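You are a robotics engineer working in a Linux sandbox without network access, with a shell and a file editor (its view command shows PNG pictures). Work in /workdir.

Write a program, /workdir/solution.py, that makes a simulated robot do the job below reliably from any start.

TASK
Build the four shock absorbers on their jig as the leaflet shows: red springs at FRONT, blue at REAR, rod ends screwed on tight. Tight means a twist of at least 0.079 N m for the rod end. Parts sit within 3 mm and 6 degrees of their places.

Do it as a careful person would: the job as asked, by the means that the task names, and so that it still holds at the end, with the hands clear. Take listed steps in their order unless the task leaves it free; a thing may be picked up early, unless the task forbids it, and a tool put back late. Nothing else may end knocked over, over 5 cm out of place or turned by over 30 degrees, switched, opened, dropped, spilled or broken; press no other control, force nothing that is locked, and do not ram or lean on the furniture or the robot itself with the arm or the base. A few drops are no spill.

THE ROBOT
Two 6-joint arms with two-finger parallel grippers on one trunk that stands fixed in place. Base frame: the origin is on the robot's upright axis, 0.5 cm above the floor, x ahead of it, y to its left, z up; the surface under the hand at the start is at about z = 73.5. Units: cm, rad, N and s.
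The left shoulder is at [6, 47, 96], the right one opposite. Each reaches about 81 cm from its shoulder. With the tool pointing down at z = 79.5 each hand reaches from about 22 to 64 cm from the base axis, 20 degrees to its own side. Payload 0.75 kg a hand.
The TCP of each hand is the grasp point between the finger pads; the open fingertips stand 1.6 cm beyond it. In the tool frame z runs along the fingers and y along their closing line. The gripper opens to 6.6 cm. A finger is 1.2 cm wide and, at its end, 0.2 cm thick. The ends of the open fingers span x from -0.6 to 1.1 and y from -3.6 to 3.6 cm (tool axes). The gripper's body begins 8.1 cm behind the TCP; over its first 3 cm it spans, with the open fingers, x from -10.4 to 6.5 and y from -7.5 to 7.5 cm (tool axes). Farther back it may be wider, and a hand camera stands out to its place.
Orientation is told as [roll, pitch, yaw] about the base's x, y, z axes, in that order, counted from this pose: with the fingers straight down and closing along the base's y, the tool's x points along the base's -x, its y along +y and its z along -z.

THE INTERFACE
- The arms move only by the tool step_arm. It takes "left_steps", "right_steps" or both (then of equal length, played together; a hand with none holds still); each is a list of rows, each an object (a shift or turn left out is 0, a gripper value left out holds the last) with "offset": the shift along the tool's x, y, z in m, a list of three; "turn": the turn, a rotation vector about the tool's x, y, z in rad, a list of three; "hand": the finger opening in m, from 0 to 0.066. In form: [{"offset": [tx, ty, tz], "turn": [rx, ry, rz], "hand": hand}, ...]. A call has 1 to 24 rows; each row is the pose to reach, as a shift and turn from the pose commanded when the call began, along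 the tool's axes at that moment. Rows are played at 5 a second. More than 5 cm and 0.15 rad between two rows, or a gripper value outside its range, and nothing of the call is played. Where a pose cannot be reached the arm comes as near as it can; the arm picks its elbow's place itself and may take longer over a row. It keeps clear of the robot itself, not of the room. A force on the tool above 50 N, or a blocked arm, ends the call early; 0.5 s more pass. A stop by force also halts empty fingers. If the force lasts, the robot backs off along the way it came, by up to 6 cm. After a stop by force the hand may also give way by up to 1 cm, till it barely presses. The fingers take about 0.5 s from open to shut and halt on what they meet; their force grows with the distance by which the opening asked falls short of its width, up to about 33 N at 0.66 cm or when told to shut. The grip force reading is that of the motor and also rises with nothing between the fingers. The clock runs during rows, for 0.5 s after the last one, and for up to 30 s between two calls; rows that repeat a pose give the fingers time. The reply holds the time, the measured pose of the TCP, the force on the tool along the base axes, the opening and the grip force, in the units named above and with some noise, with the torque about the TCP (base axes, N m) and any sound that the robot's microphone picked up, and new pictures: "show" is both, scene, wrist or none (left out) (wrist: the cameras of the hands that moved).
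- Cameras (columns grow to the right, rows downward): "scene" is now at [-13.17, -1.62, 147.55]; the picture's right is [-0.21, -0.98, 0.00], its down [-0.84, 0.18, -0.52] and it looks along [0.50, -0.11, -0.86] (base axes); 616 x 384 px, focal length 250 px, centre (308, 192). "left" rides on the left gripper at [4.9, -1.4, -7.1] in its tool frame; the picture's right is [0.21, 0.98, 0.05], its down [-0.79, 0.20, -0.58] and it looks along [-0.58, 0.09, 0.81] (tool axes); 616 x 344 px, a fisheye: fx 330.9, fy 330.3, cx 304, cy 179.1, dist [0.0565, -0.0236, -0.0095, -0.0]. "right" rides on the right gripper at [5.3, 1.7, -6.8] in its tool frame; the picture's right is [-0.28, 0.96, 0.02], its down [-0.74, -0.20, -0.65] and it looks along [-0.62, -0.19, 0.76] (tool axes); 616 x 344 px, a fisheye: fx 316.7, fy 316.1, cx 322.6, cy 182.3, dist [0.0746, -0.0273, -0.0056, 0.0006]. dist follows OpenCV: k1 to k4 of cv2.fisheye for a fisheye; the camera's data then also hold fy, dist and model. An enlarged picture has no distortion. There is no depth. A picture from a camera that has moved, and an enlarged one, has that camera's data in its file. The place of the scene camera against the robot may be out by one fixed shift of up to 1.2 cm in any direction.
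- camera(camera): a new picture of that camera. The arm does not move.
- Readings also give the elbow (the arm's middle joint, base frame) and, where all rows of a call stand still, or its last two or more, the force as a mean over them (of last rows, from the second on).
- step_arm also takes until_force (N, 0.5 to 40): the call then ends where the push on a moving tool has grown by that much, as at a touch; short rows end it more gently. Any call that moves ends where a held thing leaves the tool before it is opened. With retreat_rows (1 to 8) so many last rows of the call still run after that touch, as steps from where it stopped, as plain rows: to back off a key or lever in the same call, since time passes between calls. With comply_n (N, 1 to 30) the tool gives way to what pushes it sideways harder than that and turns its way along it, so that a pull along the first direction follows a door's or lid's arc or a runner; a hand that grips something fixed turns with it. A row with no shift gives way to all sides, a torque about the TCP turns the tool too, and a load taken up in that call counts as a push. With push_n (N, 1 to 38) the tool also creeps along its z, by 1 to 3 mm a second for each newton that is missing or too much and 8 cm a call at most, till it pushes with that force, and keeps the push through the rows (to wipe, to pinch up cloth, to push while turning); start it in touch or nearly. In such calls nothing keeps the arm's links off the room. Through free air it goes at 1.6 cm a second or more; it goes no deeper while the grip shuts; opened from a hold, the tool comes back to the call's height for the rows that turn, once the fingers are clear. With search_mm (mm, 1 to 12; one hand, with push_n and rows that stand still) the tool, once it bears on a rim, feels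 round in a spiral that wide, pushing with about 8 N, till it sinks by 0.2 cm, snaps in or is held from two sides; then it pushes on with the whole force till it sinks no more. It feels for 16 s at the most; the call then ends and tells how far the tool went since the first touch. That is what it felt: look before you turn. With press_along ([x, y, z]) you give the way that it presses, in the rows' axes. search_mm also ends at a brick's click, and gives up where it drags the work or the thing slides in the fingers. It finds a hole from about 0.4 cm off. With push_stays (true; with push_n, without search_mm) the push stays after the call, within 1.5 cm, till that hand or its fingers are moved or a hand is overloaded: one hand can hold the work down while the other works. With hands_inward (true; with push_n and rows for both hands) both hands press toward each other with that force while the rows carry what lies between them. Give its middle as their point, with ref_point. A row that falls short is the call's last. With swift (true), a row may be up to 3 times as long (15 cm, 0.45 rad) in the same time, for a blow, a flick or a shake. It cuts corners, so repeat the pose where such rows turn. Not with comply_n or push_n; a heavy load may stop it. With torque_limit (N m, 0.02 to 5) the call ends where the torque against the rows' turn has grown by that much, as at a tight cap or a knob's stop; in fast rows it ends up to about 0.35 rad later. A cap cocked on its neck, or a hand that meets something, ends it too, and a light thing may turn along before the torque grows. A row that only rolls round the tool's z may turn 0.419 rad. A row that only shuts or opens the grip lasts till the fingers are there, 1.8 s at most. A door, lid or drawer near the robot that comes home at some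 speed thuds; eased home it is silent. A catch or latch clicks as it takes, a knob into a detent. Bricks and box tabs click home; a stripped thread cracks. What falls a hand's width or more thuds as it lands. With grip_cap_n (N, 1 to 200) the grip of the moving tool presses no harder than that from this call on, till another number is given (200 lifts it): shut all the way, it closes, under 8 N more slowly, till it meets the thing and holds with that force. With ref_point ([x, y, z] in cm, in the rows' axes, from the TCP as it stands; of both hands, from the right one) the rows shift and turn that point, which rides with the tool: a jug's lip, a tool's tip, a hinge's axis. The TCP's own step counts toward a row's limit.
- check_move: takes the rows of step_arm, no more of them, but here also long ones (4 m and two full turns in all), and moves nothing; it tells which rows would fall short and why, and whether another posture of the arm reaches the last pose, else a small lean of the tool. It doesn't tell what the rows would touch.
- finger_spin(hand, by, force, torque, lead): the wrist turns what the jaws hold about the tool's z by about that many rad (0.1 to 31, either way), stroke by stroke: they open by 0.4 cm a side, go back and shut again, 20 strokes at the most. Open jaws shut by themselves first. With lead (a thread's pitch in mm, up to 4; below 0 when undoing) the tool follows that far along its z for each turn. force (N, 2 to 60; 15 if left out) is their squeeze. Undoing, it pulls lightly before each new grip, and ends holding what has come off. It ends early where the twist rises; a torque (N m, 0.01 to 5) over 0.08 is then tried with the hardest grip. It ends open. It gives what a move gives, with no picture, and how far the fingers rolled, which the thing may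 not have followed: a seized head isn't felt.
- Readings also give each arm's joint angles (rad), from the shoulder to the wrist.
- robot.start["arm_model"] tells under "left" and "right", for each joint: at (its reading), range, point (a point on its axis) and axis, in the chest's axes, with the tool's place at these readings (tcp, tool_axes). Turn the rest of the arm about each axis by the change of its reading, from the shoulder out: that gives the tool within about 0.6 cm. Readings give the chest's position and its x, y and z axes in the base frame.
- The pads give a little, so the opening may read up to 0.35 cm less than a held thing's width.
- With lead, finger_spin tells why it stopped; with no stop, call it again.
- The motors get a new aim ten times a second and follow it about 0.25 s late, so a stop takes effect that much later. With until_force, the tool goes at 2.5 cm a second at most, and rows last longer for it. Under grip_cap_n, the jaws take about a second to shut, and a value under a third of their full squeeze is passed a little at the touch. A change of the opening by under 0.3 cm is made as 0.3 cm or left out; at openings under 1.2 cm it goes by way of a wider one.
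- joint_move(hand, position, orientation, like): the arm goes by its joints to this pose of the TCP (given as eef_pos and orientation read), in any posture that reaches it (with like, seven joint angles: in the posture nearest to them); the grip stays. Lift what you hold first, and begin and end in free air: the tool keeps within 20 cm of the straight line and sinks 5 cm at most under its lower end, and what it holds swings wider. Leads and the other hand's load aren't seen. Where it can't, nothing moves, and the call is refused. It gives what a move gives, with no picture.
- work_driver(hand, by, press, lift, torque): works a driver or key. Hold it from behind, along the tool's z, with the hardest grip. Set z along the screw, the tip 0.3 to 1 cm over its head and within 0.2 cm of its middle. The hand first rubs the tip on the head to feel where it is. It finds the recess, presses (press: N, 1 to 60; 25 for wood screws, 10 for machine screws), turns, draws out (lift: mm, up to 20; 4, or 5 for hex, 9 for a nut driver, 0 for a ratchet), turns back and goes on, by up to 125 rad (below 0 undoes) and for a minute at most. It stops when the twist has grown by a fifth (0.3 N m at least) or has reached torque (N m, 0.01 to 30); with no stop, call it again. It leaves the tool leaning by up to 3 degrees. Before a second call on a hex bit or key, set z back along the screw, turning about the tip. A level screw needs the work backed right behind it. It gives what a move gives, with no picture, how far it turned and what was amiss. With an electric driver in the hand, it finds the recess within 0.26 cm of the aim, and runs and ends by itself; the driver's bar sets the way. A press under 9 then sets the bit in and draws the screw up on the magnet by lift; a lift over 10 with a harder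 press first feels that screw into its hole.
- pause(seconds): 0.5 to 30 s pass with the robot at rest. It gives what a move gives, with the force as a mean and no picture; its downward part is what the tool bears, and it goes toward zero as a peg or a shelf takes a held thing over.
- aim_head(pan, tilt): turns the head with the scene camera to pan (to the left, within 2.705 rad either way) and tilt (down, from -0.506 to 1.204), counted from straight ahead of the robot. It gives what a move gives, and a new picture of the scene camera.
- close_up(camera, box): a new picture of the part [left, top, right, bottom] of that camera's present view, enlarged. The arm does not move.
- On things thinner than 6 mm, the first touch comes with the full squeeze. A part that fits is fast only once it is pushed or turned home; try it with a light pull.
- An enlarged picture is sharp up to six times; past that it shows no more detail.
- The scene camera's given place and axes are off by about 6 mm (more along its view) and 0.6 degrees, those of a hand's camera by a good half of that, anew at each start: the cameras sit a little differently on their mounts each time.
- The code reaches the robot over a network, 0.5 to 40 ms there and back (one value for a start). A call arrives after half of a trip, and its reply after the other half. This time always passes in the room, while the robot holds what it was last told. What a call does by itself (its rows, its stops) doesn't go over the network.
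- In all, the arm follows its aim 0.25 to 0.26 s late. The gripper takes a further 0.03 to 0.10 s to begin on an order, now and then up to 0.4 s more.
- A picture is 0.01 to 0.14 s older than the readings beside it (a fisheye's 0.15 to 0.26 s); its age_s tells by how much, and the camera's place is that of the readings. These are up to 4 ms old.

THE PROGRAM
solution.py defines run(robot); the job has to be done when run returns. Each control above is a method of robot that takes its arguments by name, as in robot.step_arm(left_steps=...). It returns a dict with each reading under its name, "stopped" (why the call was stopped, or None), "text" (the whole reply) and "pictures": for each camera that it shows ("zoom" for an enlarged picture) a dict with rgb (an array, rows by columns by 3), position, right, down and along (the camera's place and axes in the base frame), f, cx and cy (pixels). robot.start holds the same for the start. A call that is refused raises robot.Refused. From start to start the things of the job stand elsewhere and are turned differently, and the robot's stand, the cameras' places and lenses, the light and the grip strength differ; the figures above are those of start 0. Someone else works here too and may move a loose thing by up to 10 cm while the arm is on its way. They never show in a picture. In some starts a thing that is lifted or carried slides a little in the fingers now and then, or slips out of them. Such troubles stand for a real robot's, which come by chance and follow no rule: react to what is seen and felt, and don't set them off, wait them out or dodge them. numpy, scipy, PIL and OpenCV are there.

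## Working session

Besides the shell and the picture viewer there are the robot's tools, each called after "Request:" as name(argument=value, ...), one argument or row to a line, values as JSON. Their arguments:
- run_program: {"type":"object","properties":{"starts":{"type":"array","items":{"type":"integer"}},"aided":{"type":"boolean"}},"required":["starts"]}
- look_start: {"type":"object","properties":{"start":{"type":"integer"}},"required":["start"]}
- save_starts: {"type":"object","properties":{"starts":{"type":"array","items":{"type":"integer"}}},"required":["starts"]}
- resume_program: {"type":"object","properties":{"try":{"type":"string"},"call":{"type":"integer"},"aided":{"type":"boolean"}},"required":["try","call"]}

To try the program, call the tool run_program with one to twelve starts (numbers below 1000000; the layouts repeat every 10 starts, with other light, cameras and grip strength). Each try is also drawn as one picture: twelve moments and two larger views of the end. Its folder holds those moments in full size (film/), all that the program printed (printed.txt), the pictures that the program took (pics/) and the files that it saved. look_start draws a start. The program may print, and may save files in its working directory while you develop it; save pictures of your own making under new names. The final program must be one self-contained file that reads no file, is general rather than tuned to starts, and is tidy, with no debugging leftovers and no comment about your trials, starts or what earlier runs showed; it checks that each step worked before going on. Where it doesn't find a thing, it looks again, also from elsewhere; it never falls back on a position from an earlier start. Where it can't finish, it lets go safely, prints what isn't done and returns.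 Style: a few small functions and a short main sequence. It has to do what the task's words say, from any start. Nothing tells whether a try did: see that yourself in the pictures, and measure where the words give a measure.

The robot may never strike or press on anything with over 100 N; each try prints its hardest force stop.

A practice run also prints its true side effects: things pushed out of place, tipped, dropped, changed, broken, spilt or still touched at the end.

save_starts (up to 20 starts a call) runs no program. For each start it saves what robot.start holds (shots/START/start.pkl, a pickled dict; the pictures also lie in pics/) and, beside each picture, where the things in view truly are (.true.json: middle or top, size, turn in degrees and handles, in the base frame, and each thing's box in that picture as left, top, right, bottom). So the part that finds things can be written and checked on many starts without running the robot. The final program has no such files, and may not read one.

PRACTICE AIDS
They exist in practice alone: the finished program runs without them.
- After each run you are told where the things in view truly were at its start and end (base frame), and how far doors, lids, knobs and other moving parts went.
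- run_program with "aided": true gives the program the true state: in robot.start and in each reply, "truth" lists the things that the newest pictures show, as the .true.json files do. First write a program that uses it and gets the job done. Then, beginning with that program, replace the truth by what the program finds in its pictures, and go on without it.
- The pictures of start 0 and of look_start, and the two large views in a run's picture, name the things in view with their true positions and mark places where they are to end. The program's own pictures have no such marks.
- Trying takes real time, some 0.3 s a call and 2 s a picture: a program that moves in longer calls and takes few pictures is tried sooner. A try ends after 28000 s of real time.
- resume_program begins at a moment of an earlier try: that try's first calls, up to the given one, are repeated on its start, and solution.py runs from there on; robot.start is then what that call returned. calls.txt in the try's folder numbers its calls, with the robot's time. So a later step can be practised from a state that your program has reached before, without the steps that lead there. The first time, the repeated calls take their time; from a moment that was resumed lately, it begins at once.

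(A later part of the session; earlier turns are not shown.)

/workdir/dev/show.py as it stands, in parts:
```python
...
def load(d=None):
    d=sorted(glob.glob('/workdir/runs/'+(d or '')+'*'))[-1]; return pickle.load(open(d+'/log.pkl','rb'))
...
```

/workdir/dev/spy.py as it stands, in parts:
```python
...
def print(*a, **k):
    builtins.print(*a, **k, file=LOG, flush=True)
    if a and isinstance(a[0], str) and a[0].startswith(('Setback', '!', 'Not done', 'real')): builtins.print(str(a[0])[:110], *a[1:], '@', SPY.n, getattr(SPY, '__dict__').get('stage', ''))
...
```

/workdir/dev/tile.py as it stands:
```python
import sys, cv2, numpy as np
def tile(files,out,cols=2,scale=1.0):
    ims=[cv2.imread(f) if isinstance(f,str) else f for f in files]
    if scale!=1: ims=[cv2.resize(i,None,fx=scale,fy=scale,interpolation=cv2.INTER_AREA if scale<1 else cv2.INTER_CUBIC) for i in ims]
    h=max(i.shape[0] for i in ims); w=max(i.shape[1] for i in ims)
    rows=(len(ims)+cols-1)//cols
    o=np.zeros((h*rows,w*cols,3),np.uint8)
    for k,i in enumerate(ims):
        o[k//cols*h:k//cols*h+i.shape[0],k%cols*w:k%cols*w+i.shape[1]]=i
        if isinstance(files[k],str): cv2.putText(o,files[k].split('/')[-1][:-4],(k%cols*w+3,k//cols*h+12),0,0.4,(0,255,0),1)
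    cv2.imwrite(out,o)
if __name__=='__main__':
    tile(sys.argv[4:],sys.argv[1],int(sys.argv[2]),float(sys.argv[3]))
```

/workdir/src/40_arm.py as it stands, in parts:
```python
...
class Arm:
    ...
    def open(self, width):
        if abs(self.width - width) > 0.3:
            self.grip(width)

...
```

Request:
run_program(
  starts=[83,84,85,86,88,89,90,91,92,97],
)

```text
start 83: the program ran to its end; ended at 2115 s after 1560 calls; force stops 0; side effects: none; picture: runs/058_start83/film.png
truly, at the start (base frame, cm): damper middle [35.1, 21.8, 79.7], turned 126.0 degrees; preload collar middle [36.0, -1.5, 74.5], turned -165.0 degrees; red coil spring middle [63.6, 25.5, 76.8], turned -84.0 degrees; yellow spring cup middle [42.9, -22.1, 74.6], turned 166.0 degrees; damper middle [41.1, 22.2, 79.7], turned -24.0 degrees; preload collar middle [59.7, -14.4, 74.5], turned -46.0 degrees; red coil spring middle [53.3, 10.3, 76.8], turned -111.0 degrees; yellow spring cup middle [43.5, -46.3, 74.6], turned -37.0 degrees; damper middle [35.5, 15.8, 79.7], turned 122.0 degrees; preload collar middle [31.1, -10.7, 74.5], turned -107.0 degrees; blue coil spring middle [61.9, 5.0, 76.8], turned 48.0 degrees; yellow spring cup middle [63.7, -23.1, 74.6], turned 131.0 degrees; damper middle [41.5, 16.2, 79.7], turned 158.0 degrees; preload collar middle [65.4, -11.1, 74.5], turned 126.0 degrees; blue coil spring middle [53.3, 19.7, 76.8], turned -92.0 degrees; yellow spring cup middle [40.4, -9.1, 74.6], turned -82.0 degrees
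truly, at the end (base frame, cm): damper middle [47.0, -12.3, 79.9], turned 85.0 degrees; preload collar middle [47.4, 7.4, 77.4], turned 116.0 degrees; red coil spring middle [47.3, 7.4, 80.6], turned -163.0 degrees; yellow spring cup middle [47.1, -5.8, 83.5], turned -158.0 degrees; damper middle [47.3, 0.8, 79.9], turned 85.0 degrees; preload collar middle [47.0, -12.3, 77.4], turned 59.0 degrees; red coil spring middle [47.2, 0.9, 80.6], turned -6.0 degrees; yellow spring cup middle [47.4, 7.4, 83.5], turned 77.0 degrees; damper middle [47.1, -5.8, 79.9], turned 86.0 degrees; preload collar middle [47.1, -5.8, 77.4], turned -38.0 degrees; blue coil spring middle [47.0, -12.4, 80.6], turned 16.0 degrees; yellow spring cup middle [47.0, -12.4, 83.5], turned -158.0 degrees; damper middle [47.4, 7.4, 79.9], turned 85.0 degrees; blue coil spring middle [47.1, -5.8, 80.6], turned -143.0 degrees; yellow spring cup middle [47.2, 0.8, 83.5], turned 134.0 degrees; rod end middle [47.4, 7.4, 85.2], turned -135.0 degrees
Setback: the red spring is not where it was expected
Setback: the rod end is not where it was expected

start 84: the program ran to its end; ended at 3111 s after 2142 calls; force stops 0; side effects: none; picture: runs/058_start84/film.png
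truly, at the start (base frame, cm): damper middle [46.4, 26.2, 81.0], turned -148.0 degrees; preload collar middle [42.4, -47.5, 75.0], turned -163.0 degrees; red coil spring middle [60.0, -0.5, 77.7], turned 88.0 degrees; yellow spring cup middle [41.5, -10.1, 75.2], turned -71.0 degrees; damper middle [53.1, 24.4, 81.0], turned 30.0 degrees; preload collar middle [67.4, -32.4, 75.0], turned 88.0 degrees; red coil spring middle [67.6, 9.9, 77.7], turned -71.0 degrees; yellow spring cup middle [58.8, -9.1, 75.2], turned 66.0 degrees; damper middle [44.6, 19.6, 81.0], turned -49.0 degrees; preload collar middle [64.0, -23.0, 75.0], turned -86.0 degrees; blue coil spring middle [53.6, 33.4, 77.7], turned 132.0 degrees; yellow spring cup middle [52.9, -45.7, 75.2], turned 170.0 degrees; damper middle [51.3, 17.8, 81.0], turned -15.0 degrees; preload collar middle [31.0, -29.6, 75.0], turned 132.0 degrees; blue coil spring middle [59.6, 5.1, 77.7], turned -71.0 degrees; yellow spring cup middle [57.0, -34.8, 75.2], turned -15.0 degrees
truly, at the end (base frame, cm): damper middle [49.9, 5.4, 81.2], turned -95.0 degrees; red coil spring middle [49.8, 5.3, 82.0], turned 52.0 degrees; yellow spring cup middle [49.4, -9.7, 85.3], turned -79.0 degrees; damper middle [49.2, -17.1, 81.2], turned -95.0 degrees; red coil spring middle [67.6, 9.9, 77.7], turned -71.0 degrees; yellow spring cup middle [49.8, 5.3, 85.3], turned 75.0 degrees; damper middle [49.4, -9.6, 81.2], turned -95.0 degrees; preload collar middle [49.2, -17.1, 78.3], turned 41.0 degrees; blue coil spring middle [49.3, -9.7, 82.0], turned 80.0 degrees; yellow spring cup middle [52.9, -45.7, 75.2], turned 170.0 degrees; damper middle [61.3, -0.3, 75.8], turned -133.0 degrees; blue coil spring middle [49.2, -17.0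, 82.0], turned 163.0 degrees; yellow spring cup middle [49.2, -17.1, 85.3], turned 67.0 degrees; rod end middle [49.2, -17.1, 87.3], turned 108.0 degrees; rod end middle [46.4, -34.7, 76.1], turned 90.0 degrees; lower gear case middle [40.3, -65.0, 76.8], turned -66.0 degrees
Setback: the collar does not show in its seat
Setback: the collar is not where it was expected
Setback: no damper can be picked up
Setback: no damper can be picked up
Setback: no damper can be picked up
Setback: no damper can be picked up
Setback: no damper can be picked up
Setback: no damper can be picked up
Setback: no damper can be picked up
Setback: no damper can be picked up
Setback: no damper can be picked up
Setback: no damper can be picked up
Setback: no damper can be picked up
Setback: no damper can be picked up
Setback: no damper can be picked up
Setback: no damper can be picked up
Setback: the right arm was stopped: stopped in row 18 (right hand): the arm was blocked (forearm on something outside); the commanded pose is now the measured one
Setback: the collar does not show over its place
Setback: the damper cannot be passed on
Setback: the damper cannot be passed on
Setback: the damper cannot be passed on
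Setback: the damper cannot be passed on
Setback: the damper cannot be passed on
Setback: the damper cannot be passed on
Setback: the damper cannot be passed on
Not done: shock absorber 2 from the front, from its damper on.

start 85: the program ran to its end; ended at 2300 s after 1731 calls; force stops 0; side effects: shocks does not stay where it was left; picture: runs/058_start85/film.png
truly, at the start (base frame, cm): damper middle [37.8, 18.1, 79.3], turned -91.0 degrees; preload collar middle [61.2, -32.0, 73.8], turned -27.0 degrees; red coil spring middle [52.8, 29.6, 76.3], turned -86.0 degrees; yellow spring cup middle [28.6, -37.2, 74.0], turned -180.0 degrees; damper middle [43.8, 20.0, 79.3], turned 12.0 degrees; preload collar middle [59.2, -22.4, 73.8], turned 172.0 degrees; red coil spring middle [60.0, 19.4, 76.3], turned -73.0 degrees; yellow spring cup middle [56.8, -45.5, 74.0], turned 34.0 degrees; damper middle [39.7, 12.0, 79.3], turned -165.0 degrees; preload collar middle [61.7, -13.2, 73.8], turned -34.0 degrees; blue coil spring middle [63.1, -4.6, 76.3], turned -110.0 degrees; yellow spring cup middle [33.2, -23.6, 74.0], turned 32.0 degrees; damper middle [45.8, 14.0, 79.3], turned -60.0 degrees; preload collar middle [25.7, -31.5, 73.8], turned 140.0 degrees; blue coil spring middle [51.5, 18.4, 76.3], turned -102.0 degrees; yellow spring cup middle [60.2, -36.7, 74.0], turned -134.0 degrees
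truly, at the end (base frame, cm): damper middle [49.8, -9.4, 79.5], turned -93.0 degrees; preload collar middle [50.0, -2.4, 76.9], turned 9.0 degrees; red coil spring middle [50.1, 4.7, 80.3], turned -166.0 degrees; yellow spring cup middle [50.0, -2.4, 83.4], turned -115.0 degrees; damper middle [49.4, -16.4, 79.5], turned -91.0 degrees; preload collar middle [49.7, -9.4, 76.9], turned 170.0 degrees; red coil spring middle [50.0, -2.5, 80.3], turned -143.0 degrees; yellow spring cup middle [49.4, -16.4, 83.4], turned -64.0 degrees; damper middle [50.0, -2.4, 79.5], turned -92.0 degrees; preload collar middle [49.4, -16.4, 76.9], turned 52.0 degrees; blue coil spring middle [49.8, -9.5, 80.3], turned 139.0 degrees; yellow spring cup middle [50.2, 4.8, 83.4], turned 90.0 degrees; damper middle [50.2, 4.7, 79.6], turned -92.0 degrees; preload collar middle [50.2, 4.6, 76.9], turned 20.0 degrees; blue coil spring middle [49.4, -16.4, 80.3], turned 146.0 degrees; yellow spring cup middle [49.7, -9.4, 83.4], turned -66.0 degrees
Setback: no hand gets hold of the damper so that it can be fitted
Setback: the cup does not show in its seat

start 86: the program ran to its end; ended at 2084 s after 1559 calls; force stops 0; side effects: none; picture: runs/058_start86/film.png
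truly, at the start (base frame, cm): damper middle [44.5, 31.6, 79.3], turned -21.0 degrees; preload collar middle [61.3, -16.2, 74.1], turned 76.0 degrees; red coil spring middle [59.8, 36.1, 76.4], turned 154.0 degrees; yellow spring cup middle [41.9, -3.5, 74.2], turned -125.0 degrees; damper middle [48.6, 36.0, 79.3], turned -147.0 degrees; preload collar middle [54.5, -30.3, 74.1], turned -11.0 degrees; red coil spring middle [65.4, 21.3, 76.4], turned -118.0 degrees; yellow spring cup middle [60.8, 6.1, 74.2], turned 76.0 degrees; damper middle [48.9, 27.5, 79.3], turned -95.0 degrees; preload collar middle [61.4, -36.6, 74.1], turned 15.0 degrees; blue coil spring middle [66.4, 7.6, 76.4], turned -59.0 degrees; yellow spring cup middle [62.2, -7.3, 74.2], turned 71.0 degrees; damper middle [53.0, 31.9, 79.3], turned 63.0 degrees; preload collar middle [48.4, -40.5, 74.1], turned -66.0 degrees; blue coil spring middle [60.0, 17.3, 76.4], turned -104.0 degrees; yellow spring cup middle [32.7, -18.7, 74.2], turned 130.0 degrees
truly, at the end (base frame, cm): damper middle [54.7, 12.5, 79.5], turned -89.0 degrees; preload collar middle [54.6, 12.5, 77.0], turned -62.0 degrees; red coil spring middle [54.7, 12.6, 80.2], turned 94.0 degrees; yellow spring cup middle [54.9, 6.0, 83.1], turned -97.0 degrees; damper middle [54.9, 6.0, 79.5], turned -88.0 degrees; preload collar middle [54.9, 5.9, 77.0], turned -72.0 degrees; red coil spring middle [54.9, 6.0, 80.2], turned -133.0 degrees; damper middle [55.3, -7.2, 79.5], turned 89.0 degrees; preload collar middle [55.1, -0.6, 77.0], turned 99.0 degrees; blue coil spring middle [55.1, -0.6, 80.2], turned -171.0 degrees; yellow spring cup middle [55.3, -7.2, 83.1], turned -135.0 degrees; damper middle [55.1, -0.6, 79.5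], turned 90.0 degrees; blue coil spring middle [55.4, -7.2, 80.2], turned -110.0 degrees; yellow spring cup middle [55.1, -0.6, 83.1], turned -146.0 degrees; rod end middle [54.7, 12.5, 84.8], turned -48.0 degrees; rod end middle [54.9, 6.0, 84.8], turned -167.0 degrees

start 88: the program ran to its end; ended at 1716 s after 1096 calls; force stops 0; side effects: sk cup2 is still touched; picture: runs/058_start88/film.png
truly, at the start (base frame, cm): damper middle [43.0, 20.4, 80.3], turned 40.0 degrees; preload collar middle [62.5, -7.0, 75.0], turned 161.0 degrees; red coil spring middle [69.0, 23.3, 77.3], turned -162.0 degrees; yellow spring cup middle [61.0, -39.8, 75.1], turned 77.0 degrees; damper middle [48.7, 22.5, 80.3], turned -147.0 degrees; preload collar middle [30.8, -16.2, 75.0], turned 91.0 degrees; red coil spring middle [62.1, 24.8, 77.3], turned -94.0 degrees; yellow spring cup middle [57.2, -10.5, 75.1], turned 0.0 degrees; damper middle [45.2, 14.7, 80.3], turned 143.0 degrees; preload collar middle [66.7, -23.5, 75.0], turned 61.0 degrees; blue coil spring middle [60.0, -1.7, 77.3], turned 5.0 degrees; yellow spring cup middle [36.7, -6.7, 75.1], turned 50.0 degrees; damper middle [50.8, 16.8, 80.3], turned -22.0 degrees; preload collar middle [66.7, -37.5, 75.0], turned -46.0 degrees; blue coil spring middle [66.5, 2.3, 77.3], turned -117.0 degrees; yellow spring cup middle [31.5, -5.7, 75.1], turned -26.0 degrees
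truly, at the end (base frame, cm): damper middle [50.5, 3.1, 80.4], turned 86.0 degrees; red coil spring middle [50.5, 3.1, 81.1], turned 178.0 degrees; yellow spring cup middle [61.0, -39.8, 75.1], turned 77.0 degrees; damper middle [49.4, -10.2, 80.4], turned 85.0 degrees; preload collar middle [49.9, -3.5, 77.9], turned 145.0 degrees; red coil spring middle [49.9, -3.5, 81.1], turned -113.0 degrees; yellow spring cup middle [30.0, 4.2, 75.1], turned -15.0 degrees; damper middle [49.9, -3.5, 80.4], turned 86.0 degrees; preload collar middle [49.4, -10.2, 77.9], turned 163.0 degrees; blue coil spring middle [49.4, -10.1, 81.1], turned -105.0 degrees; yellow spring cup middle [22.5, -66.6, 102.8], turned 29.0 degrees; damper middle [48.9, -16.7, 80.4], turned -95.0 degrees; preload collar middle [50.5, 3.1, 77.9], turned 38.0 degrees; blue coil spring middle [48.9, -16.7, 81.1], turned 133.0 degrees; yellow spring cup middle [49.8, -3.5, 84.1], turned 45.0 degrees; rod end middle [48.6, -30.3, 76.7], turned 53.0 degrees
ack: the left camera gets no view
Setback: there is no place for the cup
Setback: there is no place for the cup
Setback: the right arm cannot reach that far
Setback: the cup cannot be passed on
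Setback: the cup cannot be passed on
Setback: there is no place for the cup
Setback: the cup cannot be passed on
Setback: the cup cannot be passed on
Setback: the cup cannot be passed on
Setback: there is no place for the cup
Setback: there is no place for the cup
Setback: the cup cannot be passed on
Setback: the cup cannot be passed on
Setback: the cup cannot be passed on
Setback: there is no place for the cup
Setback: the cup cannot be passed on
Setback: the cup cannot be passed on
Setback: the cup cannot be passed on
Setback: there is no place for the cup
Setback: there is no place for the cup
Setback: the cup cannot be passed on
Setback: the cup cannot be passed on
Setback: the cup cannot be passed on
Setback: there is no place for the cup
Setback: the cup cannot be passed on
Setback: the cup cannot be passed on
Setback: the cup cannot be passed on
Setback: there is no place for the cup
Setback: there is no place for the cup
Setback: the cup cannot be passed on
Setback: the cup cannot be passed on
Setback: the cup cannot be passed on
Setback: there is no place for the cup
Setback: the cup cannot be passed on
Setback: the cup cannot be passed on
Setback: the cup cannot be passed on
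Setback: there is no place for the cup
Setback: there is no place for the cup
Setback: there is no place for the cup
Setback: there is no place for the cup
Setback: there is no place for the cup
Setback: there is no place for the cup
Setback: there is no place for the cup
Setback: there is no place for the cup
Setback: there is no place for the cup
Setback: there is no place for the cup
Setback: there is no place for the cup
Setback: there is no place for the cup
Setback: there is no place for the cup
Setback: there is no place for the cup
Setback: there is no place for the cup
Setback: there is no place for the cup
Setback: there is no place for the cup
Setback: there is no place for the cup
Setback: there is no place for the cup
Setback: there is no place for the cup
Setback: there is no place for the cup
Setback: there is no place for the cup
Not done: shock absorber 1 from the front, from its cup on.
Not done: shock absorber 2 from the front, from its rod end on.
Not done: shock absorber 3 from the front, from its cup on.
Not done: shock absorber 4 from the front, from its cup on.

start 89: the program ran to its end; ended at 2034 s after 1503 calls; force stops 0; side effects: none; picture: runs/058_start89/film.png
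truly, at the start (base frame, cm): damper middle [42.5, 29.2, 79.2], turned -36.0 degrees; preload collar middle [34.5, -35.6, 73.6], turned -155.0 degrees; red coil spring middle [71.9, 17.6, 76.1], turned 79.0 degrees; yellow spring cup middle [39.5, 1.7, 73.8], turned 130.0 degrees; damper middle [48.3, 26.7, 79.2], turned -113.0 degrees; preload collar middle [37.5, -4.7, 73.6], turned -65.0 degrees; red coil spring middle [56.3, 18.0, 76.1], turned -113.0 degrees; yellow spring cup middle [56.8, -42.1, 73.8], turned 103.0 degrees; damper middle [39.9, 23.3, 79.2], turned -6.0 degrees; preload collar middle [60.1, -33.8, 73.6], turned 158.0 degrees; blue coil spring middle [56.8, 6.8, 76.1], turned -19.0 degrees; yellow spring cup middle [57.1, -14.7, 73.8], turned -171.0 degrees; damper middle [45.8, 20.8, 79.2], turned -5.0 degrees; preload collar middle [37.6, -14.1, 73.6], turned -85.0 degrees; blue coil spring middle [62.7, 43.0, 76.1], turned -112.0 degrees; yellow spring cup middle [62.0, -21.5, 73.8], turned 153.0 degrees
truly, at the end (base frame, cm): damper middle [50.1, -3.6, 79.4], turned 88.0 degrees; red coil spring middle [50.3, 10.4, 80.1], turned 43.0 degrees; yellow spring cup middle [50.2, 3.4, 83.2], turned 167.0 degrees; damper middle [50.2, 3.4, 79.4], turned -93.0 degrees; preload collar middle [50.1, -3.6, 76.7], turned 21.0 degrees; red coil spring middle [50.1, 3.4, 80.1], turned -124.0 degrees; yellow spring cup middle [50.1, -3.6, 83.2], turned 101.0 degrees; damper middle [50.0, -10.6, 79.4], turned 86.0 degrees; preload collar middle [50.0, -10.6, 76.7], turned -90.0 degrees; blue coil spring middle [50.1, -3.7, 80.1], turned -129.0 degrees; yellow spring cup middle [50.3, 10.4, 83.2], turned 153.0 degrees; damper middle [50.3, 10.4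, 79.4], turned -94.0 degrees; preload collar middle [50.2, 3.4, 76.7], turned -65.0 degrees; blue coil spring middle [49.9, -10.6, 80.1], turned 179.0 degrees; yellow spring cup middle [50.0, -10.6, 83.2], turned 180.0 degrees; rod end middle [50.0, -10.6, 85.0], turned -159.0 degrees

start 90: the program ran to its end; ended at 2066 s after 1499 calls; force stops 0; side effects: none; picture: runs/058_start90/film.png
truly, at the start (base frame, cm): damper middle [47.3, 25.5, 79.4], turned 67.0 degrees; preload collar middle [50.8, -29.9, 73.9], turned -118.0 degrees; red coil spring middle [66.0, 10.4, 76.3], turned -104.0 degrees; yellow spring cup middle [36.0, 5.9, 74.1], turned 35.0 degrees; damper middle [53.2, 23.4, 79.4], turned 37.0 degrees; preload collar middle [47.2, -23.9, 73.9], turned -77.0 degrees; red coil spring middle [65.3, 3.4, 76.3], turned -83.0 degrees; yellow spring cup middle [63.4, -8.1, 74.1], turned 149.0 degrees; damper middle [45.1, 19.6, 79.4], turned -139.0 degrees; preload collar middle [65.8, -20.2, 73.9], turned 155.0 degrees; blue coil spring middle [67.6, 25.9, 76.3], turned -9.0 degrees; yellow spring cup middle [27.6, -3.5, 74.1], turned 3.0 degrees; damper middle [51.0, 17.5, 79.4], turned -157.0 degrees; preload collar middle [39.6, -43.6, 73.9], turned -175.0 degrees; blue coil spring middle [60.1, -3.8, 76.3], turned -87.0 degrees; yellow spring cup middle [55.1, -9.8, 74.1], turned -50.0 degrees
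truly, at the end (base frame, cm): damper middle [48.6, -0.4, 79.6], turned 81.0 degrees; preload collar middle [48.0, -7.3, 77.0], turned 127.0 degrees; red coil spring middle [48.7, -0.5, 80.3], turned -46.0 degrees; yellow spring cup middle [48.6, -0.5, 83.3], turned 41.0 degrees; damper middle [47.9, -7.3, 79.6], turned -99.0 degrees; preload collar middle [49.3, 6.3, 77.0], turned 153.0 degrees; red coil spring middle [49.3, 6.3, 80.3], turned -78.0 degrees; yellow spring cup middle [49.3, 6.3, 83.3], turned 156.0 degrees; damper middle [47.3, -14.1, 79.6], turned 81.0 degrees; blue coil spring middle [47.2, -14.1, 80.3], turned -64.0 degrees; yellow spring cup middle [48.0, -7.3, 83.3], turned -111.0 degrees; damper middle [49.3, 6.4, 79.6], turned 81.0 degrees; preload collar middle [47.3, -14.1, 77.0], turned 175.0 degrees; blue coil spring middle [48.0, -7.3, 80.3], turned -111.0 degrees; yellow spring cup middle [47.2, -14.1, 83.3], turned -150.0 degrees; rod end middle [49.3, 6.4, 85.1], turned -149.0 degrees

start 91: the program ran to its end; ended at 2034 s after 1525 calls; force stops 0; side effects: none; picture: runs/058_start91/film.png
truly, at the start (base frame, cm): damper middle [36.8, 17.1, 80.7], turned -158.0 degrees; preload collar middle [64.7, 6.8, 75.3], turned 127.0 degrees; red coil spring middle [56.0, 15.3, 77.7], turned -48.0 degrees; yellow spring cup middle [63.9, -39.0, 75.4], turned 142.0 degrees; damper middle [43.0, 17.9, 80.7], turned -122.0 degrees; preload collar middle [66.4, -24.6, 75.3], turned 149.0 degrees; red coil spring middle [62.2, 1.8, 77.7], turned -42.0 degrees; yellow spring cup middle [56.8, -37.3, 75.4], turned -12.0 degrees; damper middle [37.6, 10.9, 80.7], turned -22.0 degrees; preload collar middle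 [52.6, -41.0, 75.3], turned -19.0 degrees; blue coil spring middle [50.9, 28.7, 77.7], turned -145.0 degrees; yellow spring cup middle [72.1, -21.2, 75.4], turned -157.0 degrees; damper middle [43.8, 11.7, 80.7], turned 143.0 degrees; preload collar middle [65.0, -7.9, 75.3], turned -88.0 degrees; blue coil spring middle [52.3, 24.6, 77.7], turned -109.0 degrees; yellow spring cup middle [42.5, -10.2, 75.4], turned -178.0 degrees
truly, at the end (base frame, cm): damper middle [53.6, -10.2, 80.9], turned 89.0 degrees; preload collar middle [53.8, -17.0, 78.3], turned -135.0 degrees; red coil spring middle [53.5, -3.3, 81.6], turned -13.0 degrees; yellow spring cup middle [53.2, 3.6, 84.7], turned -1.0 degrees; damper middle [53.2, 3.6, 80.9], turned -91.0 degrees; preload collar middle [53.7, -10.2, 78.3], turned -169.0 degrees; red coil spring middle [53.2, 3.6, 81.6], turned 88.0 degrees; yellow spring cup middle [53.6, -10.2, 84.7], turned 45.0 degrees; damper middle [53.4, -3.3, 80.9], turned 89.0 degrees; preload collar middle [53.4, -3.3, 78.3], turned -120.0 degrees; blue coil spring middle [53.6, -10.2, 81.6], turned -178.0 degrees; yellow spring cup middle [53.9, -17.1, 84.7], turned -156.0 degrees; damper middle [53.9, -17.0, 80.9], turned 89.0 degrees; blue coil spring middle [53.8, -17.0, 81.6], turned 146.0 degrees; yellow spring cup middle [53.5, -3.3, 84.7], turned -103.0 degrees; rod end middle [53.9, -17.0, 86.4], turned -28.0 degrees
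Setback: the right arm cannot reach that far
Setback: the collar is not where it was expected

start 92: the program ran to its end; ended at 2852 s after 1968 calls; force stops 0; side effects: none; picture: runs/058_start92/film.png
truly, at the start (base frame, cm): damper middle [34.8, 21.8, 80.0], turned -41.0 degrees; preload collar middle [55.4, -16.7, 74.7], turned -168.0 degrees; red coil spring middle [46.7, 13.3, 77.1], turned -40.0 degrees; yellow spring cup middle [38.0, -18.3, 74.9], turned 67.0 degrees; damper middle [40.5, 19.9, 80.0], turned 45.0 degrees; preload collar middle [30.2, -30.5, 74.7], turned -161.0 degrees; red coil spring middle [56.4, -4.1, 77.1], turned 115.0 degrees; yellow spring cup middle [56.6, -21.5, 74.9], turned -149.0 degrees; damper middle [32.9, 16.1, 80.0], turned -117.0 degrees; preload collar middle [52.1, -43.7, 74.7], turned -114.0 degrees; blue coil spring middle [60.9, 24.9, 77.1], turned 83.0 degrees; yellow spring cup middle [67.2, -27.7, 74.9], turned 107.0 degrees; damper middle [38.6, 14.2, 80.0], turned 31.0 degrees; preload collar middle [58.4, -49.0, 74.7], turned 88.0 degrees; blue coil spring middle [53.0, 16.7, 77.1], turned -101.0 degrees; yellow spring cup middle [67.0, -35.5, 74.9], turned 114.0 degrees
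truly, at the end (base frame, cm): damper middle [48.0, -18.4, 80.1], turned -94.0 degrees; preload collar middle [48.0, -18.4, 77.6], turned -61.0 degrees; red coil spring middle [48.6, -5.3, 80.8], turned -17.0 degrees; yellow spring cup middle [48.6, -5.2, 83.8], turned 135.0 degrees; damper middle [49.5, 7.5, 75.7], turned -107.0 degrees; preload collar middle [48.6, -5.2, 77.6], turned 119.0 degrees; red coil spring middle [56.4, -4.1, 77.1], turned 115.0 degrees; damper middle [48.6, -5.2, 80.1], turned -93.0 degrees; preload collar middle [48.3, -11.8, 77.6], turned -89.0 degrees; blue coil spring middle [48.0, -18.4, 80.8], turned -34.0 degrees; yellow spring cup middle [48.3, -11.8, 83.8], turned 143.0 degrees; damper middle [48.3, -11.8, 80.1], turned 89.0 degrees; preload collar middle [49.3, 5.1, 76.4], turned -138.0 degrees; blue coil spring middle [48.3, -11.8, 80.8], turned -64.0 degrees; yellow spring cup middle [48.0, -18.4, 83.8], turned -165.0 degrees; rod end middle [33.9, 0.2, 75.4], turned 32.0 degrees
Setback: the collar does not show in its seat
Setback: no damper can be picked up
Setback: no damper can be picked up
Setback: no damper can be picked up
Setback: no damper can be picked up
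Setback: no damper can be picked up
Setback: no damper can be picked up
Setback: no damper can be picked up
Setback: no damper can be picked up
Setback: no damper can be picked up
Setback: no damper can be picked up
Setback: no damper can be picked up
Setback: no damper can be picked up
Setback: no damper can be picked up
Setback: no damper can be picked up
Not done: shock absorber 1 from the front, from its damper on.

start 97: the program ran to its end; ended at 1729 s after 1317 calls; force stops 0; side effects: none; picture: runs/058_start97/film.png
truly, at the start (base frame, cm): damper middle [40.0, 5.2, 79.7], turned -71.0 degrees; preload collar middle [37.0, -11.8, 73.8], turned 58.0 degrees; red coil spring middle [58.3, -0.3, 76.4], turned 148.0 degrees; yellow spring cup middle [61.7, -40.2, 73.9], turned -128.0 degrees; damper middle [46.5, 7.4, 79.7], turned -27.0 degrees; preload collar middle [43.1, -31.7, 73.8], turned 159.0 degrees; red coil spring middle [46.8, 14.7, 76.4], turned 34.0 degrees; yellow spring cup middle [49.9, -64.7, 73.9], turned -145.0 degrees; damper middle [42.2, -1.3, 79.7], turned 2.0 degrees; preload collar middle [62.0, -33.0, 73.8], turned -102.0 degrees; blue coil spring middle [68.3, -21.7, 76.4], turned -41.0 degrees; yellow spring cup middle [31.2, -60.0, 73.9], turned 104.0 degrees; damper middle [48.7, 1.0, 79.7], turned 127.0 degrees; preload collar middle [63.3, -48.8, 73.8], turned 46.0 degrees; blue coil spring middle [63.0, -2.8, 76.4], turned 64.0 degrees; yellow spring cup middle [64.0, -24.3, 73.9], turned -87.0 degrees
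truly, at the end (base frame, cm): damper middle [51.7, -18.9, 79.9], turned -91.0 degrees; preload collar middle [51.7, -18.8, 77.1], turned 141.0 degrees; red coil spring middle [51.8, -18.9, 80.7], turned 116.0 degrees; yellow spring cup middle [51.4, -11.4, 84.0], turned -176.0 degrees; damper middle [52.3, -33.8, 79.9], turned -91.0 degrees; preload collar middle [52.0, -26.4, 77.1], turned 78.0 degrees; red coil spring middle [51.4, -11.5, 80.7], turned -78.0 degrees; yellow spring cup middle [52.0, -26.3, 84.0], turned -57.0 degrees; damper middle [52.0, -26.4, 79.9], turned 89.0 degrees; preload collar middle [52.3, -33.9, 77.1], turned 134.0 degrees; blue coil spring middle [52.0, -26.4, 80.7], turned -73.0 degrees; yellow spring cup middle [51.8, -18.9, 84.0], turned -168.0 degrees; damper middle [51.4, -11.4, 79.9], turned 89.0 degrees; preload collar middle [51.4, -11.4, 77.1], turned 55.0 degrees; blue coil spring middle [52.4, -33.8, 80.7], turned 67.0 degrees; yellow spring cup middle [52.3, -33.8, 84.0], turned 178.0 degrees
```

```bash
cd /workdir; for s in 84 92 88 85; do echo == $s; ls runs/058_start$s; ls runs/058_start$s/pics | wc -l; head -12 runs/058_start$s/printed.txt; done; ls runs/058_start84/pics | head -8; cat dev/p.py; head -3 runs/058_start84/calls.txt
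```

```text
== 84
calls.txt
film
film.png
pics
printed.txt
solution.py
1346
Setback: the collar does not show in its seat
Setback: the collar is not where it was expected
Setback: no damper can be picked up
Setback: no damper can be picked up
Setback: no damper can be picked up
Setback: no damper can be picked up
Setback: no damper can be picked up
Setback: no damper can be picked up
Setback: no damper can be picked up
Setback: no damper can be picked up
Setback: no damper can be picked up
Setback: no damper can be picked up
== 92
calls.txt
film
film.png
pics
printed.txt
solution.py
1152
Setback: the collar does not show in its seat
Setback: no damper can be picked up
Setback: no damper can be picked up
Setback: no damper can be picked up
Setback: no damper can be picked up
Setback: no damper can be picked up
Setback: no damper can be picked up
Setback: no damper can be picked up
Setback: no damper can be picked up
Setback: no damper can be picked up
Setback: no damper can be picked up
Setback: no damper can be picked up
== 88
calls.txt
film
film.png
pics
printed.txt
solution.py
622
Setback: the collar is not where it was expected
Setback: the right arm cannot reach that far
Setback: the left camera gets no view
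Setback: the cup cannot be passed on
Setback: there is no place for the cup
Setback: the left camera gets no view
Setback: the cup cannot be passed on
Setback: the left camera gets no view
Setback: there is no place for the cup
Setback: there is no place for the cup
Setback: the left camera gets no view
Setback: the left camera gets no view
== 85
calls.txt
film
film.png
pics
printed.txt
solution.py
836
Setback: no hand gets hold of the damper so that it can be fitted
Setback: the cup does not show in its seat
000_left.json
000_left.png
000_right.json
000_right.png
000_scene.json
000_scene.png
005_scene.json
005_scene.png
# p.py run calls [size]: raw pictures by call number
import sys,glob,cv2,numpy as np,json,os
from tile import tile
d=sorted(glob.glob('/workdir/runs/'+sys.argv[1]+'*'))[-1]; size=int(sys.argv[3]) if len(sys.argv)>3 else 330; ims=[]
fs=sorted((f for f in glob.glob(d+'/pics/*_zoom.png')),key=lambda f:int(os.path.basename(f).split('_')[0]))
cs=[int(l.split()[0]) for l in open(d+'/calls.txt') if 'close_up' in l]; F=dict(zip(cs[::-1],fs[::-1]))
for c in eval(sys.argv[2]):
    if c in F:
        f=F[c]; im=cv2.imread(f); k=size/max(im.shape[:2]); im=cv2.resize((255*(im/255.)**.7).astype(np.uint8),None,fx=k,fy=k,interpolation=cv2.INTER_AREA)
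        if json.load(open(f[:-4]+'.json'))['down'][2]>0: im=im[::-1,::-1].copy()
        cv2.putText(im,str(c),(3,14),0,.5,(255,0,255),1); ims.append(im)
tile(ims,'a.png',min(len(ims),1700//size))
1 2.2 s joint_move
2 3.9 s joint_move
3 5.7 s joint_move
```

View /workdir/runs/058_start85/film.png

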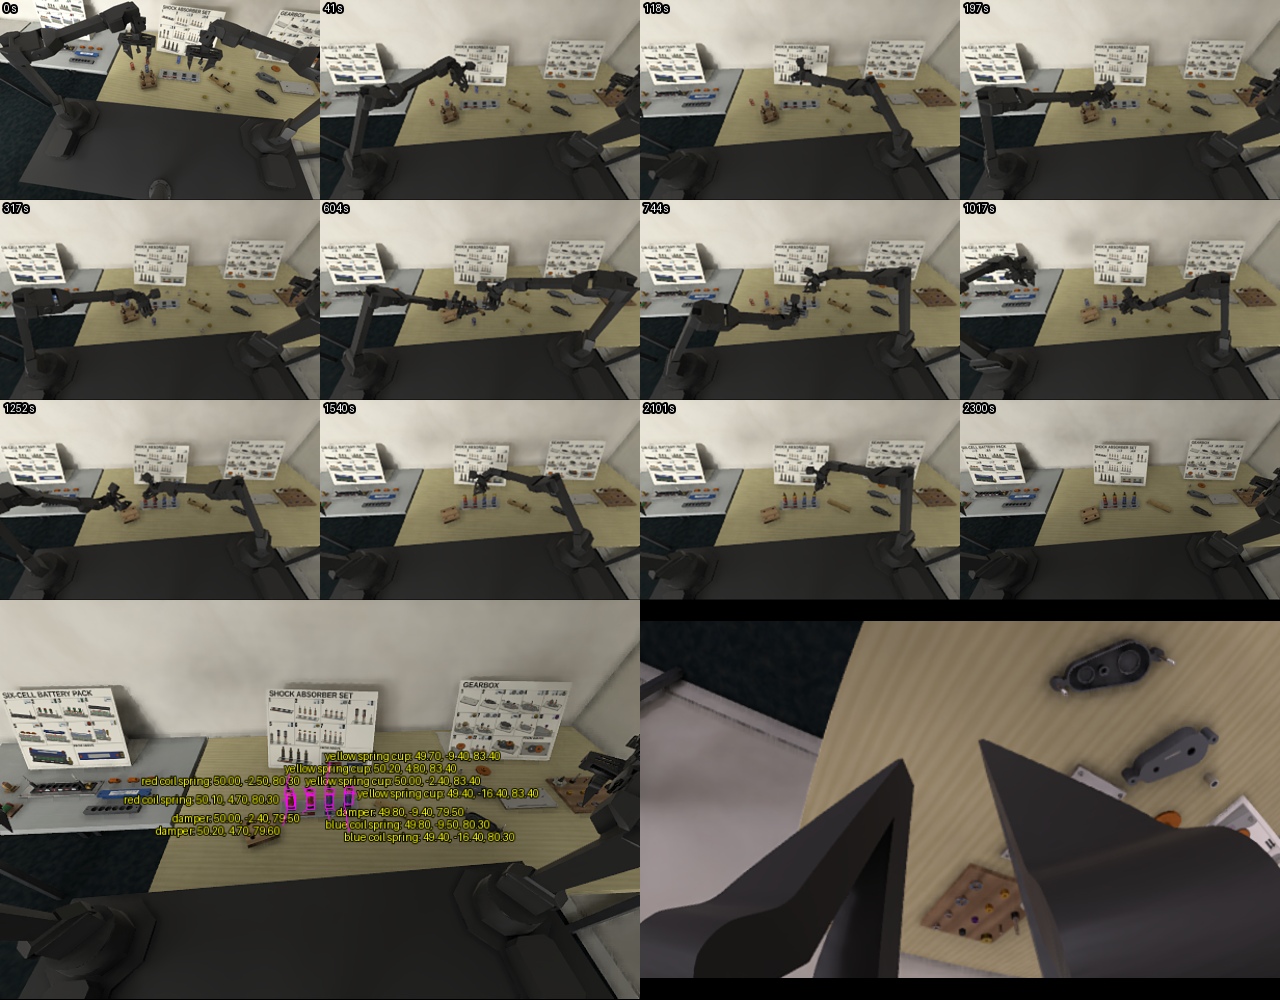

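```bash
cd /workdir/dev && cat > q.py <<'EOF'
# q.py run: list hand-camera pictures with the point they look at, and runs of scene pictures
import sys,glob,json,os,numpy as np
d=sorted(glob.glob('/workdir/runs/'+sys.argv[1]+'*'))[-1]
fs=sorted((f for f in glob.glob(d+'/pics/*_zoom.png')),key=lambda f:int(os.path.basename(f).split('_')[0]))
L=[l.split() for l in open(d+'/calls.txt')]
cs=[int(l[0]) for l in L if 'close_up' in l]; F=dict(zip(cs[::-1],fs[::-1])); a,b=int(sys.argv[2]),int(sys.argv[3]); out=[]; last=None
for l in L[a-1:b]:
    c=int(l[0])
    if c in F:
        j=json.load(open(F[c][:-4]+'.json')); p=np.array(j['position'])
        if p[2]>135:
            if last!='S': out.append('\nSCENE@%d(%s)'%(c,l[1]))
            last='S'
        else:
            last='h'; out.append('%d'%c if len(sys.argv)<5 else '\n%d %s %s %s'%(c,l[1],p.round(1),np.round(j['along'],2)))
    else: last='m'; out.append(l[3][0])
print(' '.join(out))
EOF
python3 q.py 058_start84 1 800 | cut -c1-1500; echo; python3 q.py 058_start92 1 900 | cut -c1-1500
```

```text
j j j a 
SCENE@5(6.8) 19 j j p 23 24 j p 27 28 j p 31 j p 34 j p 37 j p 40 j 42 j j p 46 47 j p 50 51 j p 54 j p 57 j p 60 j p 63 j 
SCENE@65(94.1) s j j p 82 s 84 s s s 88 j j j j p 94 s s s s 99 j j p 103 s 105 s s s 109 j j j p 114 s s s s s s 121 s j j p 126 s 128 s s s 132 j j j j s j j p 141 142 j j p 146 147 s 149 150 s s s 154 155 s s 158 159 s s s 163 s j j j j j p 171 s 173 s s s s s 179 j s j j j p 186 187 j j j j p 193 194 s 196 197 s s s 201 202 s s 205 206 s s s 210 s j j j p 216 s 218 s s s s s 224 j s j p 229 230 j j j j j j p 238 s j j j p 244 s 246 s s s s 251 j j j j j j s j j p 262 263 s 265 266 s 268 269 s s 272 273 s s 276 277 s 279 280 s s s 284 s j p 288 s 290 s s s s s s 297 j j j j j j s j j p 308 309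 j j j j p 315 s j j p 320 s 322 s s s s s 328 j j j j s j p 336 337 s 339 340 s s s 344 345 s 347 348 s s 351 352 s s s 356 j j j j j j 
SCENE@363(495.4) s j j p 380 s 382 s s s s 387 j j j j p 393 s 395 396 s s s 400 401 s 403 404 s s j j j p 411 s 413 s 415 s s s s s s s s 424 p p j j s j j p 433 j s j j p 439 s j j j j j p 447 p p s j p 453 j j j j j j p 461 j j j 
SCENE@465(612.9) p p 
SCENE@480(644.0) j p 495 j j p 499 j j j p 504 j j j p 509 j j p 513 j j p 517 j j p 521 j p 524 j j p 528 j j p 532 j j p 536 j j p 540 j p 543 j j p 547 j j p 551 j j p 555 j j p 559 j j j j p 565 j j j j j j p 573 p p j j j 
SCENE@579(821.2) p p 
SCENE@594(848.6) j p 609 j j p 613 j j j p 618 j j j p 623 j j p 627 j j p 631 j j p 635 j p 638 j j p 642 j j p 646 j j p 650 j j p 654 j p 657 j j p 661 j j p 665 j j p 669 j j p 673 j j j j p 679 j j j j j j p 687 p p j j j 
SCENE@693(1026.3) p p 
SCENE@708(1055.3) j p 723 j j p 727 j j j p 732 j j j p 737 j j p 741 j j p 745 j j p 749 j p 752 j j p 756 j j p 760 j j p 764 j j p 768 j p 771 j j p 775 j j p 779 j j p 783 j j p 787 j j j j p 793 j j j j j j p

j j j a 
SCENE@5(7.4) 17 j j p 21 22 j p 25 26 j p 29 j p 32 j p 35 j p 38 j j 41 j j p 45 46 j p 49 50 j p 53 j p 56 j p 59 j p 62 j 
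SCENE@64(94.7) j p 77 s j p 81 s 83 s s s s s s 90 j j j p 95 s s s s s s s 103 s j p 107 s 109 s s s s s s 116 j j j p 121 122 j j p 126 127 s 129 130 s s 133 134 s 136 137 s s s 141 j j j j j p 148 s 150 s s s 154 j j j p 159 160 j j p 164 165 s 167 168 s 170 171 s s 174 175 s s s 179 s j j j p 185 s 187 s s s 191 j s j j p 197 198 j j j j j p 205 s j j p 210 s 212 s s s s 217 j j j j j s j p 226 227 s 229 230 s 232 233 s 235 236 s s s 240 j j j p 245 s 247 s s s s s s 254 j j j p 259 260 j j j j j p 267 268 s 270 271 s s 274 275 s s 278 279 s s s 283 j j j 
SCENE@287(401.8) s j p 301 s 303 s s s s 308 j j j j j p 315 s 317 318 s s s s 323 324 s 326 327 s s j j j j p 335 s 337 s 339 s s s s s s 346 j j j p 351 s 353 s s s 357 j j s j j j p 365 s 367 368 s s s s 373 374 s s 377 378 s 380 381 s 383 384 s 386 387 s s j j j p 394 s 396 s s s s s s 403 j j j p 408 s 410 s s s 414 j j j j j j s j j p 425 s 427 428 s s 431 432 s 434 435 s s j j j p 442 s 444 s 446 s s s s s s s 454 p p j j j s j j p 464 j j s j j j p 472 j j j j j p 479 j j j j j p 486 j j j 
SCENE@490(644.0) j p 503 j j j p 508 j j j p 513 j j p 517 j j p 521 j j p 525 j p 528 j j p 532 j j p 536 j j p 540 j j p 544 j p 547 j j p 551 j j p 555 j j p 559 j j p 563 j j p 567 j j j j j p 574 p p j j j 
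SCENE@580(803.3) j p 593 j j j p 598 j j j p 603 j j p 607 j j p 611 j j p 615 j p 618 j j p 622 j j p 626 j j p 630 j j p 634 j p 637 j j p 641 j j p 645 j j p 649 j j p 653 j j p 657 j j j j j p 664 p p j j j 
SCENE@670(964.0) j p 683 j j j p 688 j j j p 693 j j p 697 j j p 701 j j p 705 j p 708 j j p 712 j j p 716 j j p 720 j j p 724 j p 727 j j p 731 j j p 735 j j p 739 j j p 743 j j p 747 j j j j j p 754 p p j j j 
SCENE@760(1124.6) j j p 774 j j j j j p 781 p p j j j 
SCENE@787(1160.4) j j p 801 j j j j j p 808 p p j j j 
SCENE@814(1196.3) j j p 828 j j j j j p 835 p p j j j 
SCENE@841(1234.0) j j p 855 j j j j j p 862 p p j j j p p 
SCENE@870(1275.4) j j p 884 j j j j j p 891 p p j j j 
SCENE@897(1313.9)
```

```bash
cd /workdir/dev && python3 p.py 058_start84 '[400,401,403,404,411,413,415,424,433,439,447,453,461,495,499]' && cp a.png b.png; python3 p.py 058_start92 '[431,432,434,435,442,444,446,454,464,472,479,486,503,508,513]'; sed -n 403,425p ../runs/058_start84/calls.txt | tr '\n' ';'; echo; sed -n 434,455p ../runs/058_start92/calls.txt | tr '\n' ';'; sed -n 246,292p ../src/78_fitting.py
```

```text
403 529.1 s close_up;404 529.3 s close_up;405 532.1 s step_arm;406 533.5 s step_arm;407 535.1 s joint_move;408 537.3 s joint_move;409 539.5 s joint_move;410 540.5 s pause;411 540.6 s close_up;412 542.5 s step_arm;413 542.5 s close_up;414 544.0 s step_arm;415 544.0 s close_up;416 545.4 s step_arm;417 546.6 s step_arm;418 547.7 s step_arm;419 549.2 s step_arm;420 550.8 s step_arm;421 552.5 s step_arm;422 554.1 s step_arm;423 556.0 s step_arm;424 556.0 s close_up;425 557.6 s pause;
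434 568.1 s close_up;435 568.2 s close_up;436 570.9 s step_arm;437 574.9 s step_arm;438 576.1 s joint_move;439 578.2 s joint_move;440 580.4 s joint_move;441 581.4 s pause;442 581.4 s close_up;443 583.3 s step_arm;444 583.3 s close_up;445 584.8 s step_arm;446 584.8 s close_up;447 586.2 s step_arm;448 587.4 s step_arm;449 589.4 s step_arm;450 590.7 s step_arm;451 592.4 s step_arm;452 593.5 s step_arm;453 595.4 s step_arm;454 595.4 s close_up;455 597.1 s pause;    """Swings the hand round a vertical axis, to an angle counted clockwise from the tool pose."""
    start = -rotvec(arm.tool @ inv(tool))[2]
    angles = np.linspace(start, end, int(abs(end - start) / step) + 2)[1:]
    follow_in_reach(arm, [moved(tool, turn=-angle * UP, about=axis) for angle in angles])


def steady(bench, arm, socket, tool, tip):
    """Keeps the damper, whose tip is at that height, from jumping. Returns whether the other hand does so."""
    other, rod = bench.other(arm), rod_of(bench, socket)
    cost, posture = plan_steadying(bench, arm, arm.tool, rod_pinches(bench, other, socket))
    print("steady", round(cost, 2), posture)  # dev
    if posture is not None:
        other.open(opening(rod))
        found = come_up(bench, other, rod, other.forward(posture), [arm.fingers])
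        other.grip(0, grip_cap_n=12)
        print("  pinch", found.middle - rod.middle, other.width, SPY.n)  # dev
    elif covers_rod(bench, tool):
        arm.grip(0, grip_cap_n=2)
        with contextlib.suppress(Setback):  # the move ends if the fingers slip from the collar onto the damper
            arm.slide(raised(tool, tip - backed(tool, PALM)[2, 3] - 0.2), 0.25, free=False)
        print("  cover", backed(arm.tool, PALM)[2, 3] - tip, (arm.tool - tool)[:3, 3], SPY.n)  # dev
    return posture is not None


def fit(bench, arm, socket, seat, slide):
    """Lowers the held part into its place, or starts it on the thread, and lets go of it."""
    shape, other = seat.shape, bench.other(arm)
    try:
        mouth = bring(bench, arm, socket, seat)
        goal = carrying(arm, raised(mouth, (SEAT_HEIGHTS[shape] - MOUTH_HEIGHTS[shape]) * bench.scale + slide))
        arm.load = None
    finally:
        if arm.load is None:
            bench.stacks[socket].append(seat.at(spun(seat.pose, -FIRST_TURN * (shape is ROD_END))))
    if shape is ROD_END:
        bench.park(other)
        turn_about(arm, goal, mouth[:3, 3], FIRST_TURN, 0.12)
    else:
        arm.slide(raised(goal, -0.2), 0.5, free=False)
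        print("  down", slide, (arm.tool - goal)[:3, 3])  # dev
        if (arm.tool - goal)[2, 3] > 0.2:
            wiggle(arm, raised(goal, -0.2), 0.2)
            print("  down wiggle", (arm.tool - goal)[:3, 3])  # dev
    tip = mouth[2, 3] + (ROD_TIP - MOUTH_HEIGHTS[shape]) * bench.scale
    steadied = shape is COLLAR and steady(bench, arm, socket, goal, tip)
    leave(arm, seat, 10 if shape is COLLAR and covers_rod(bench, goal) else 4)
    if steadied:
```

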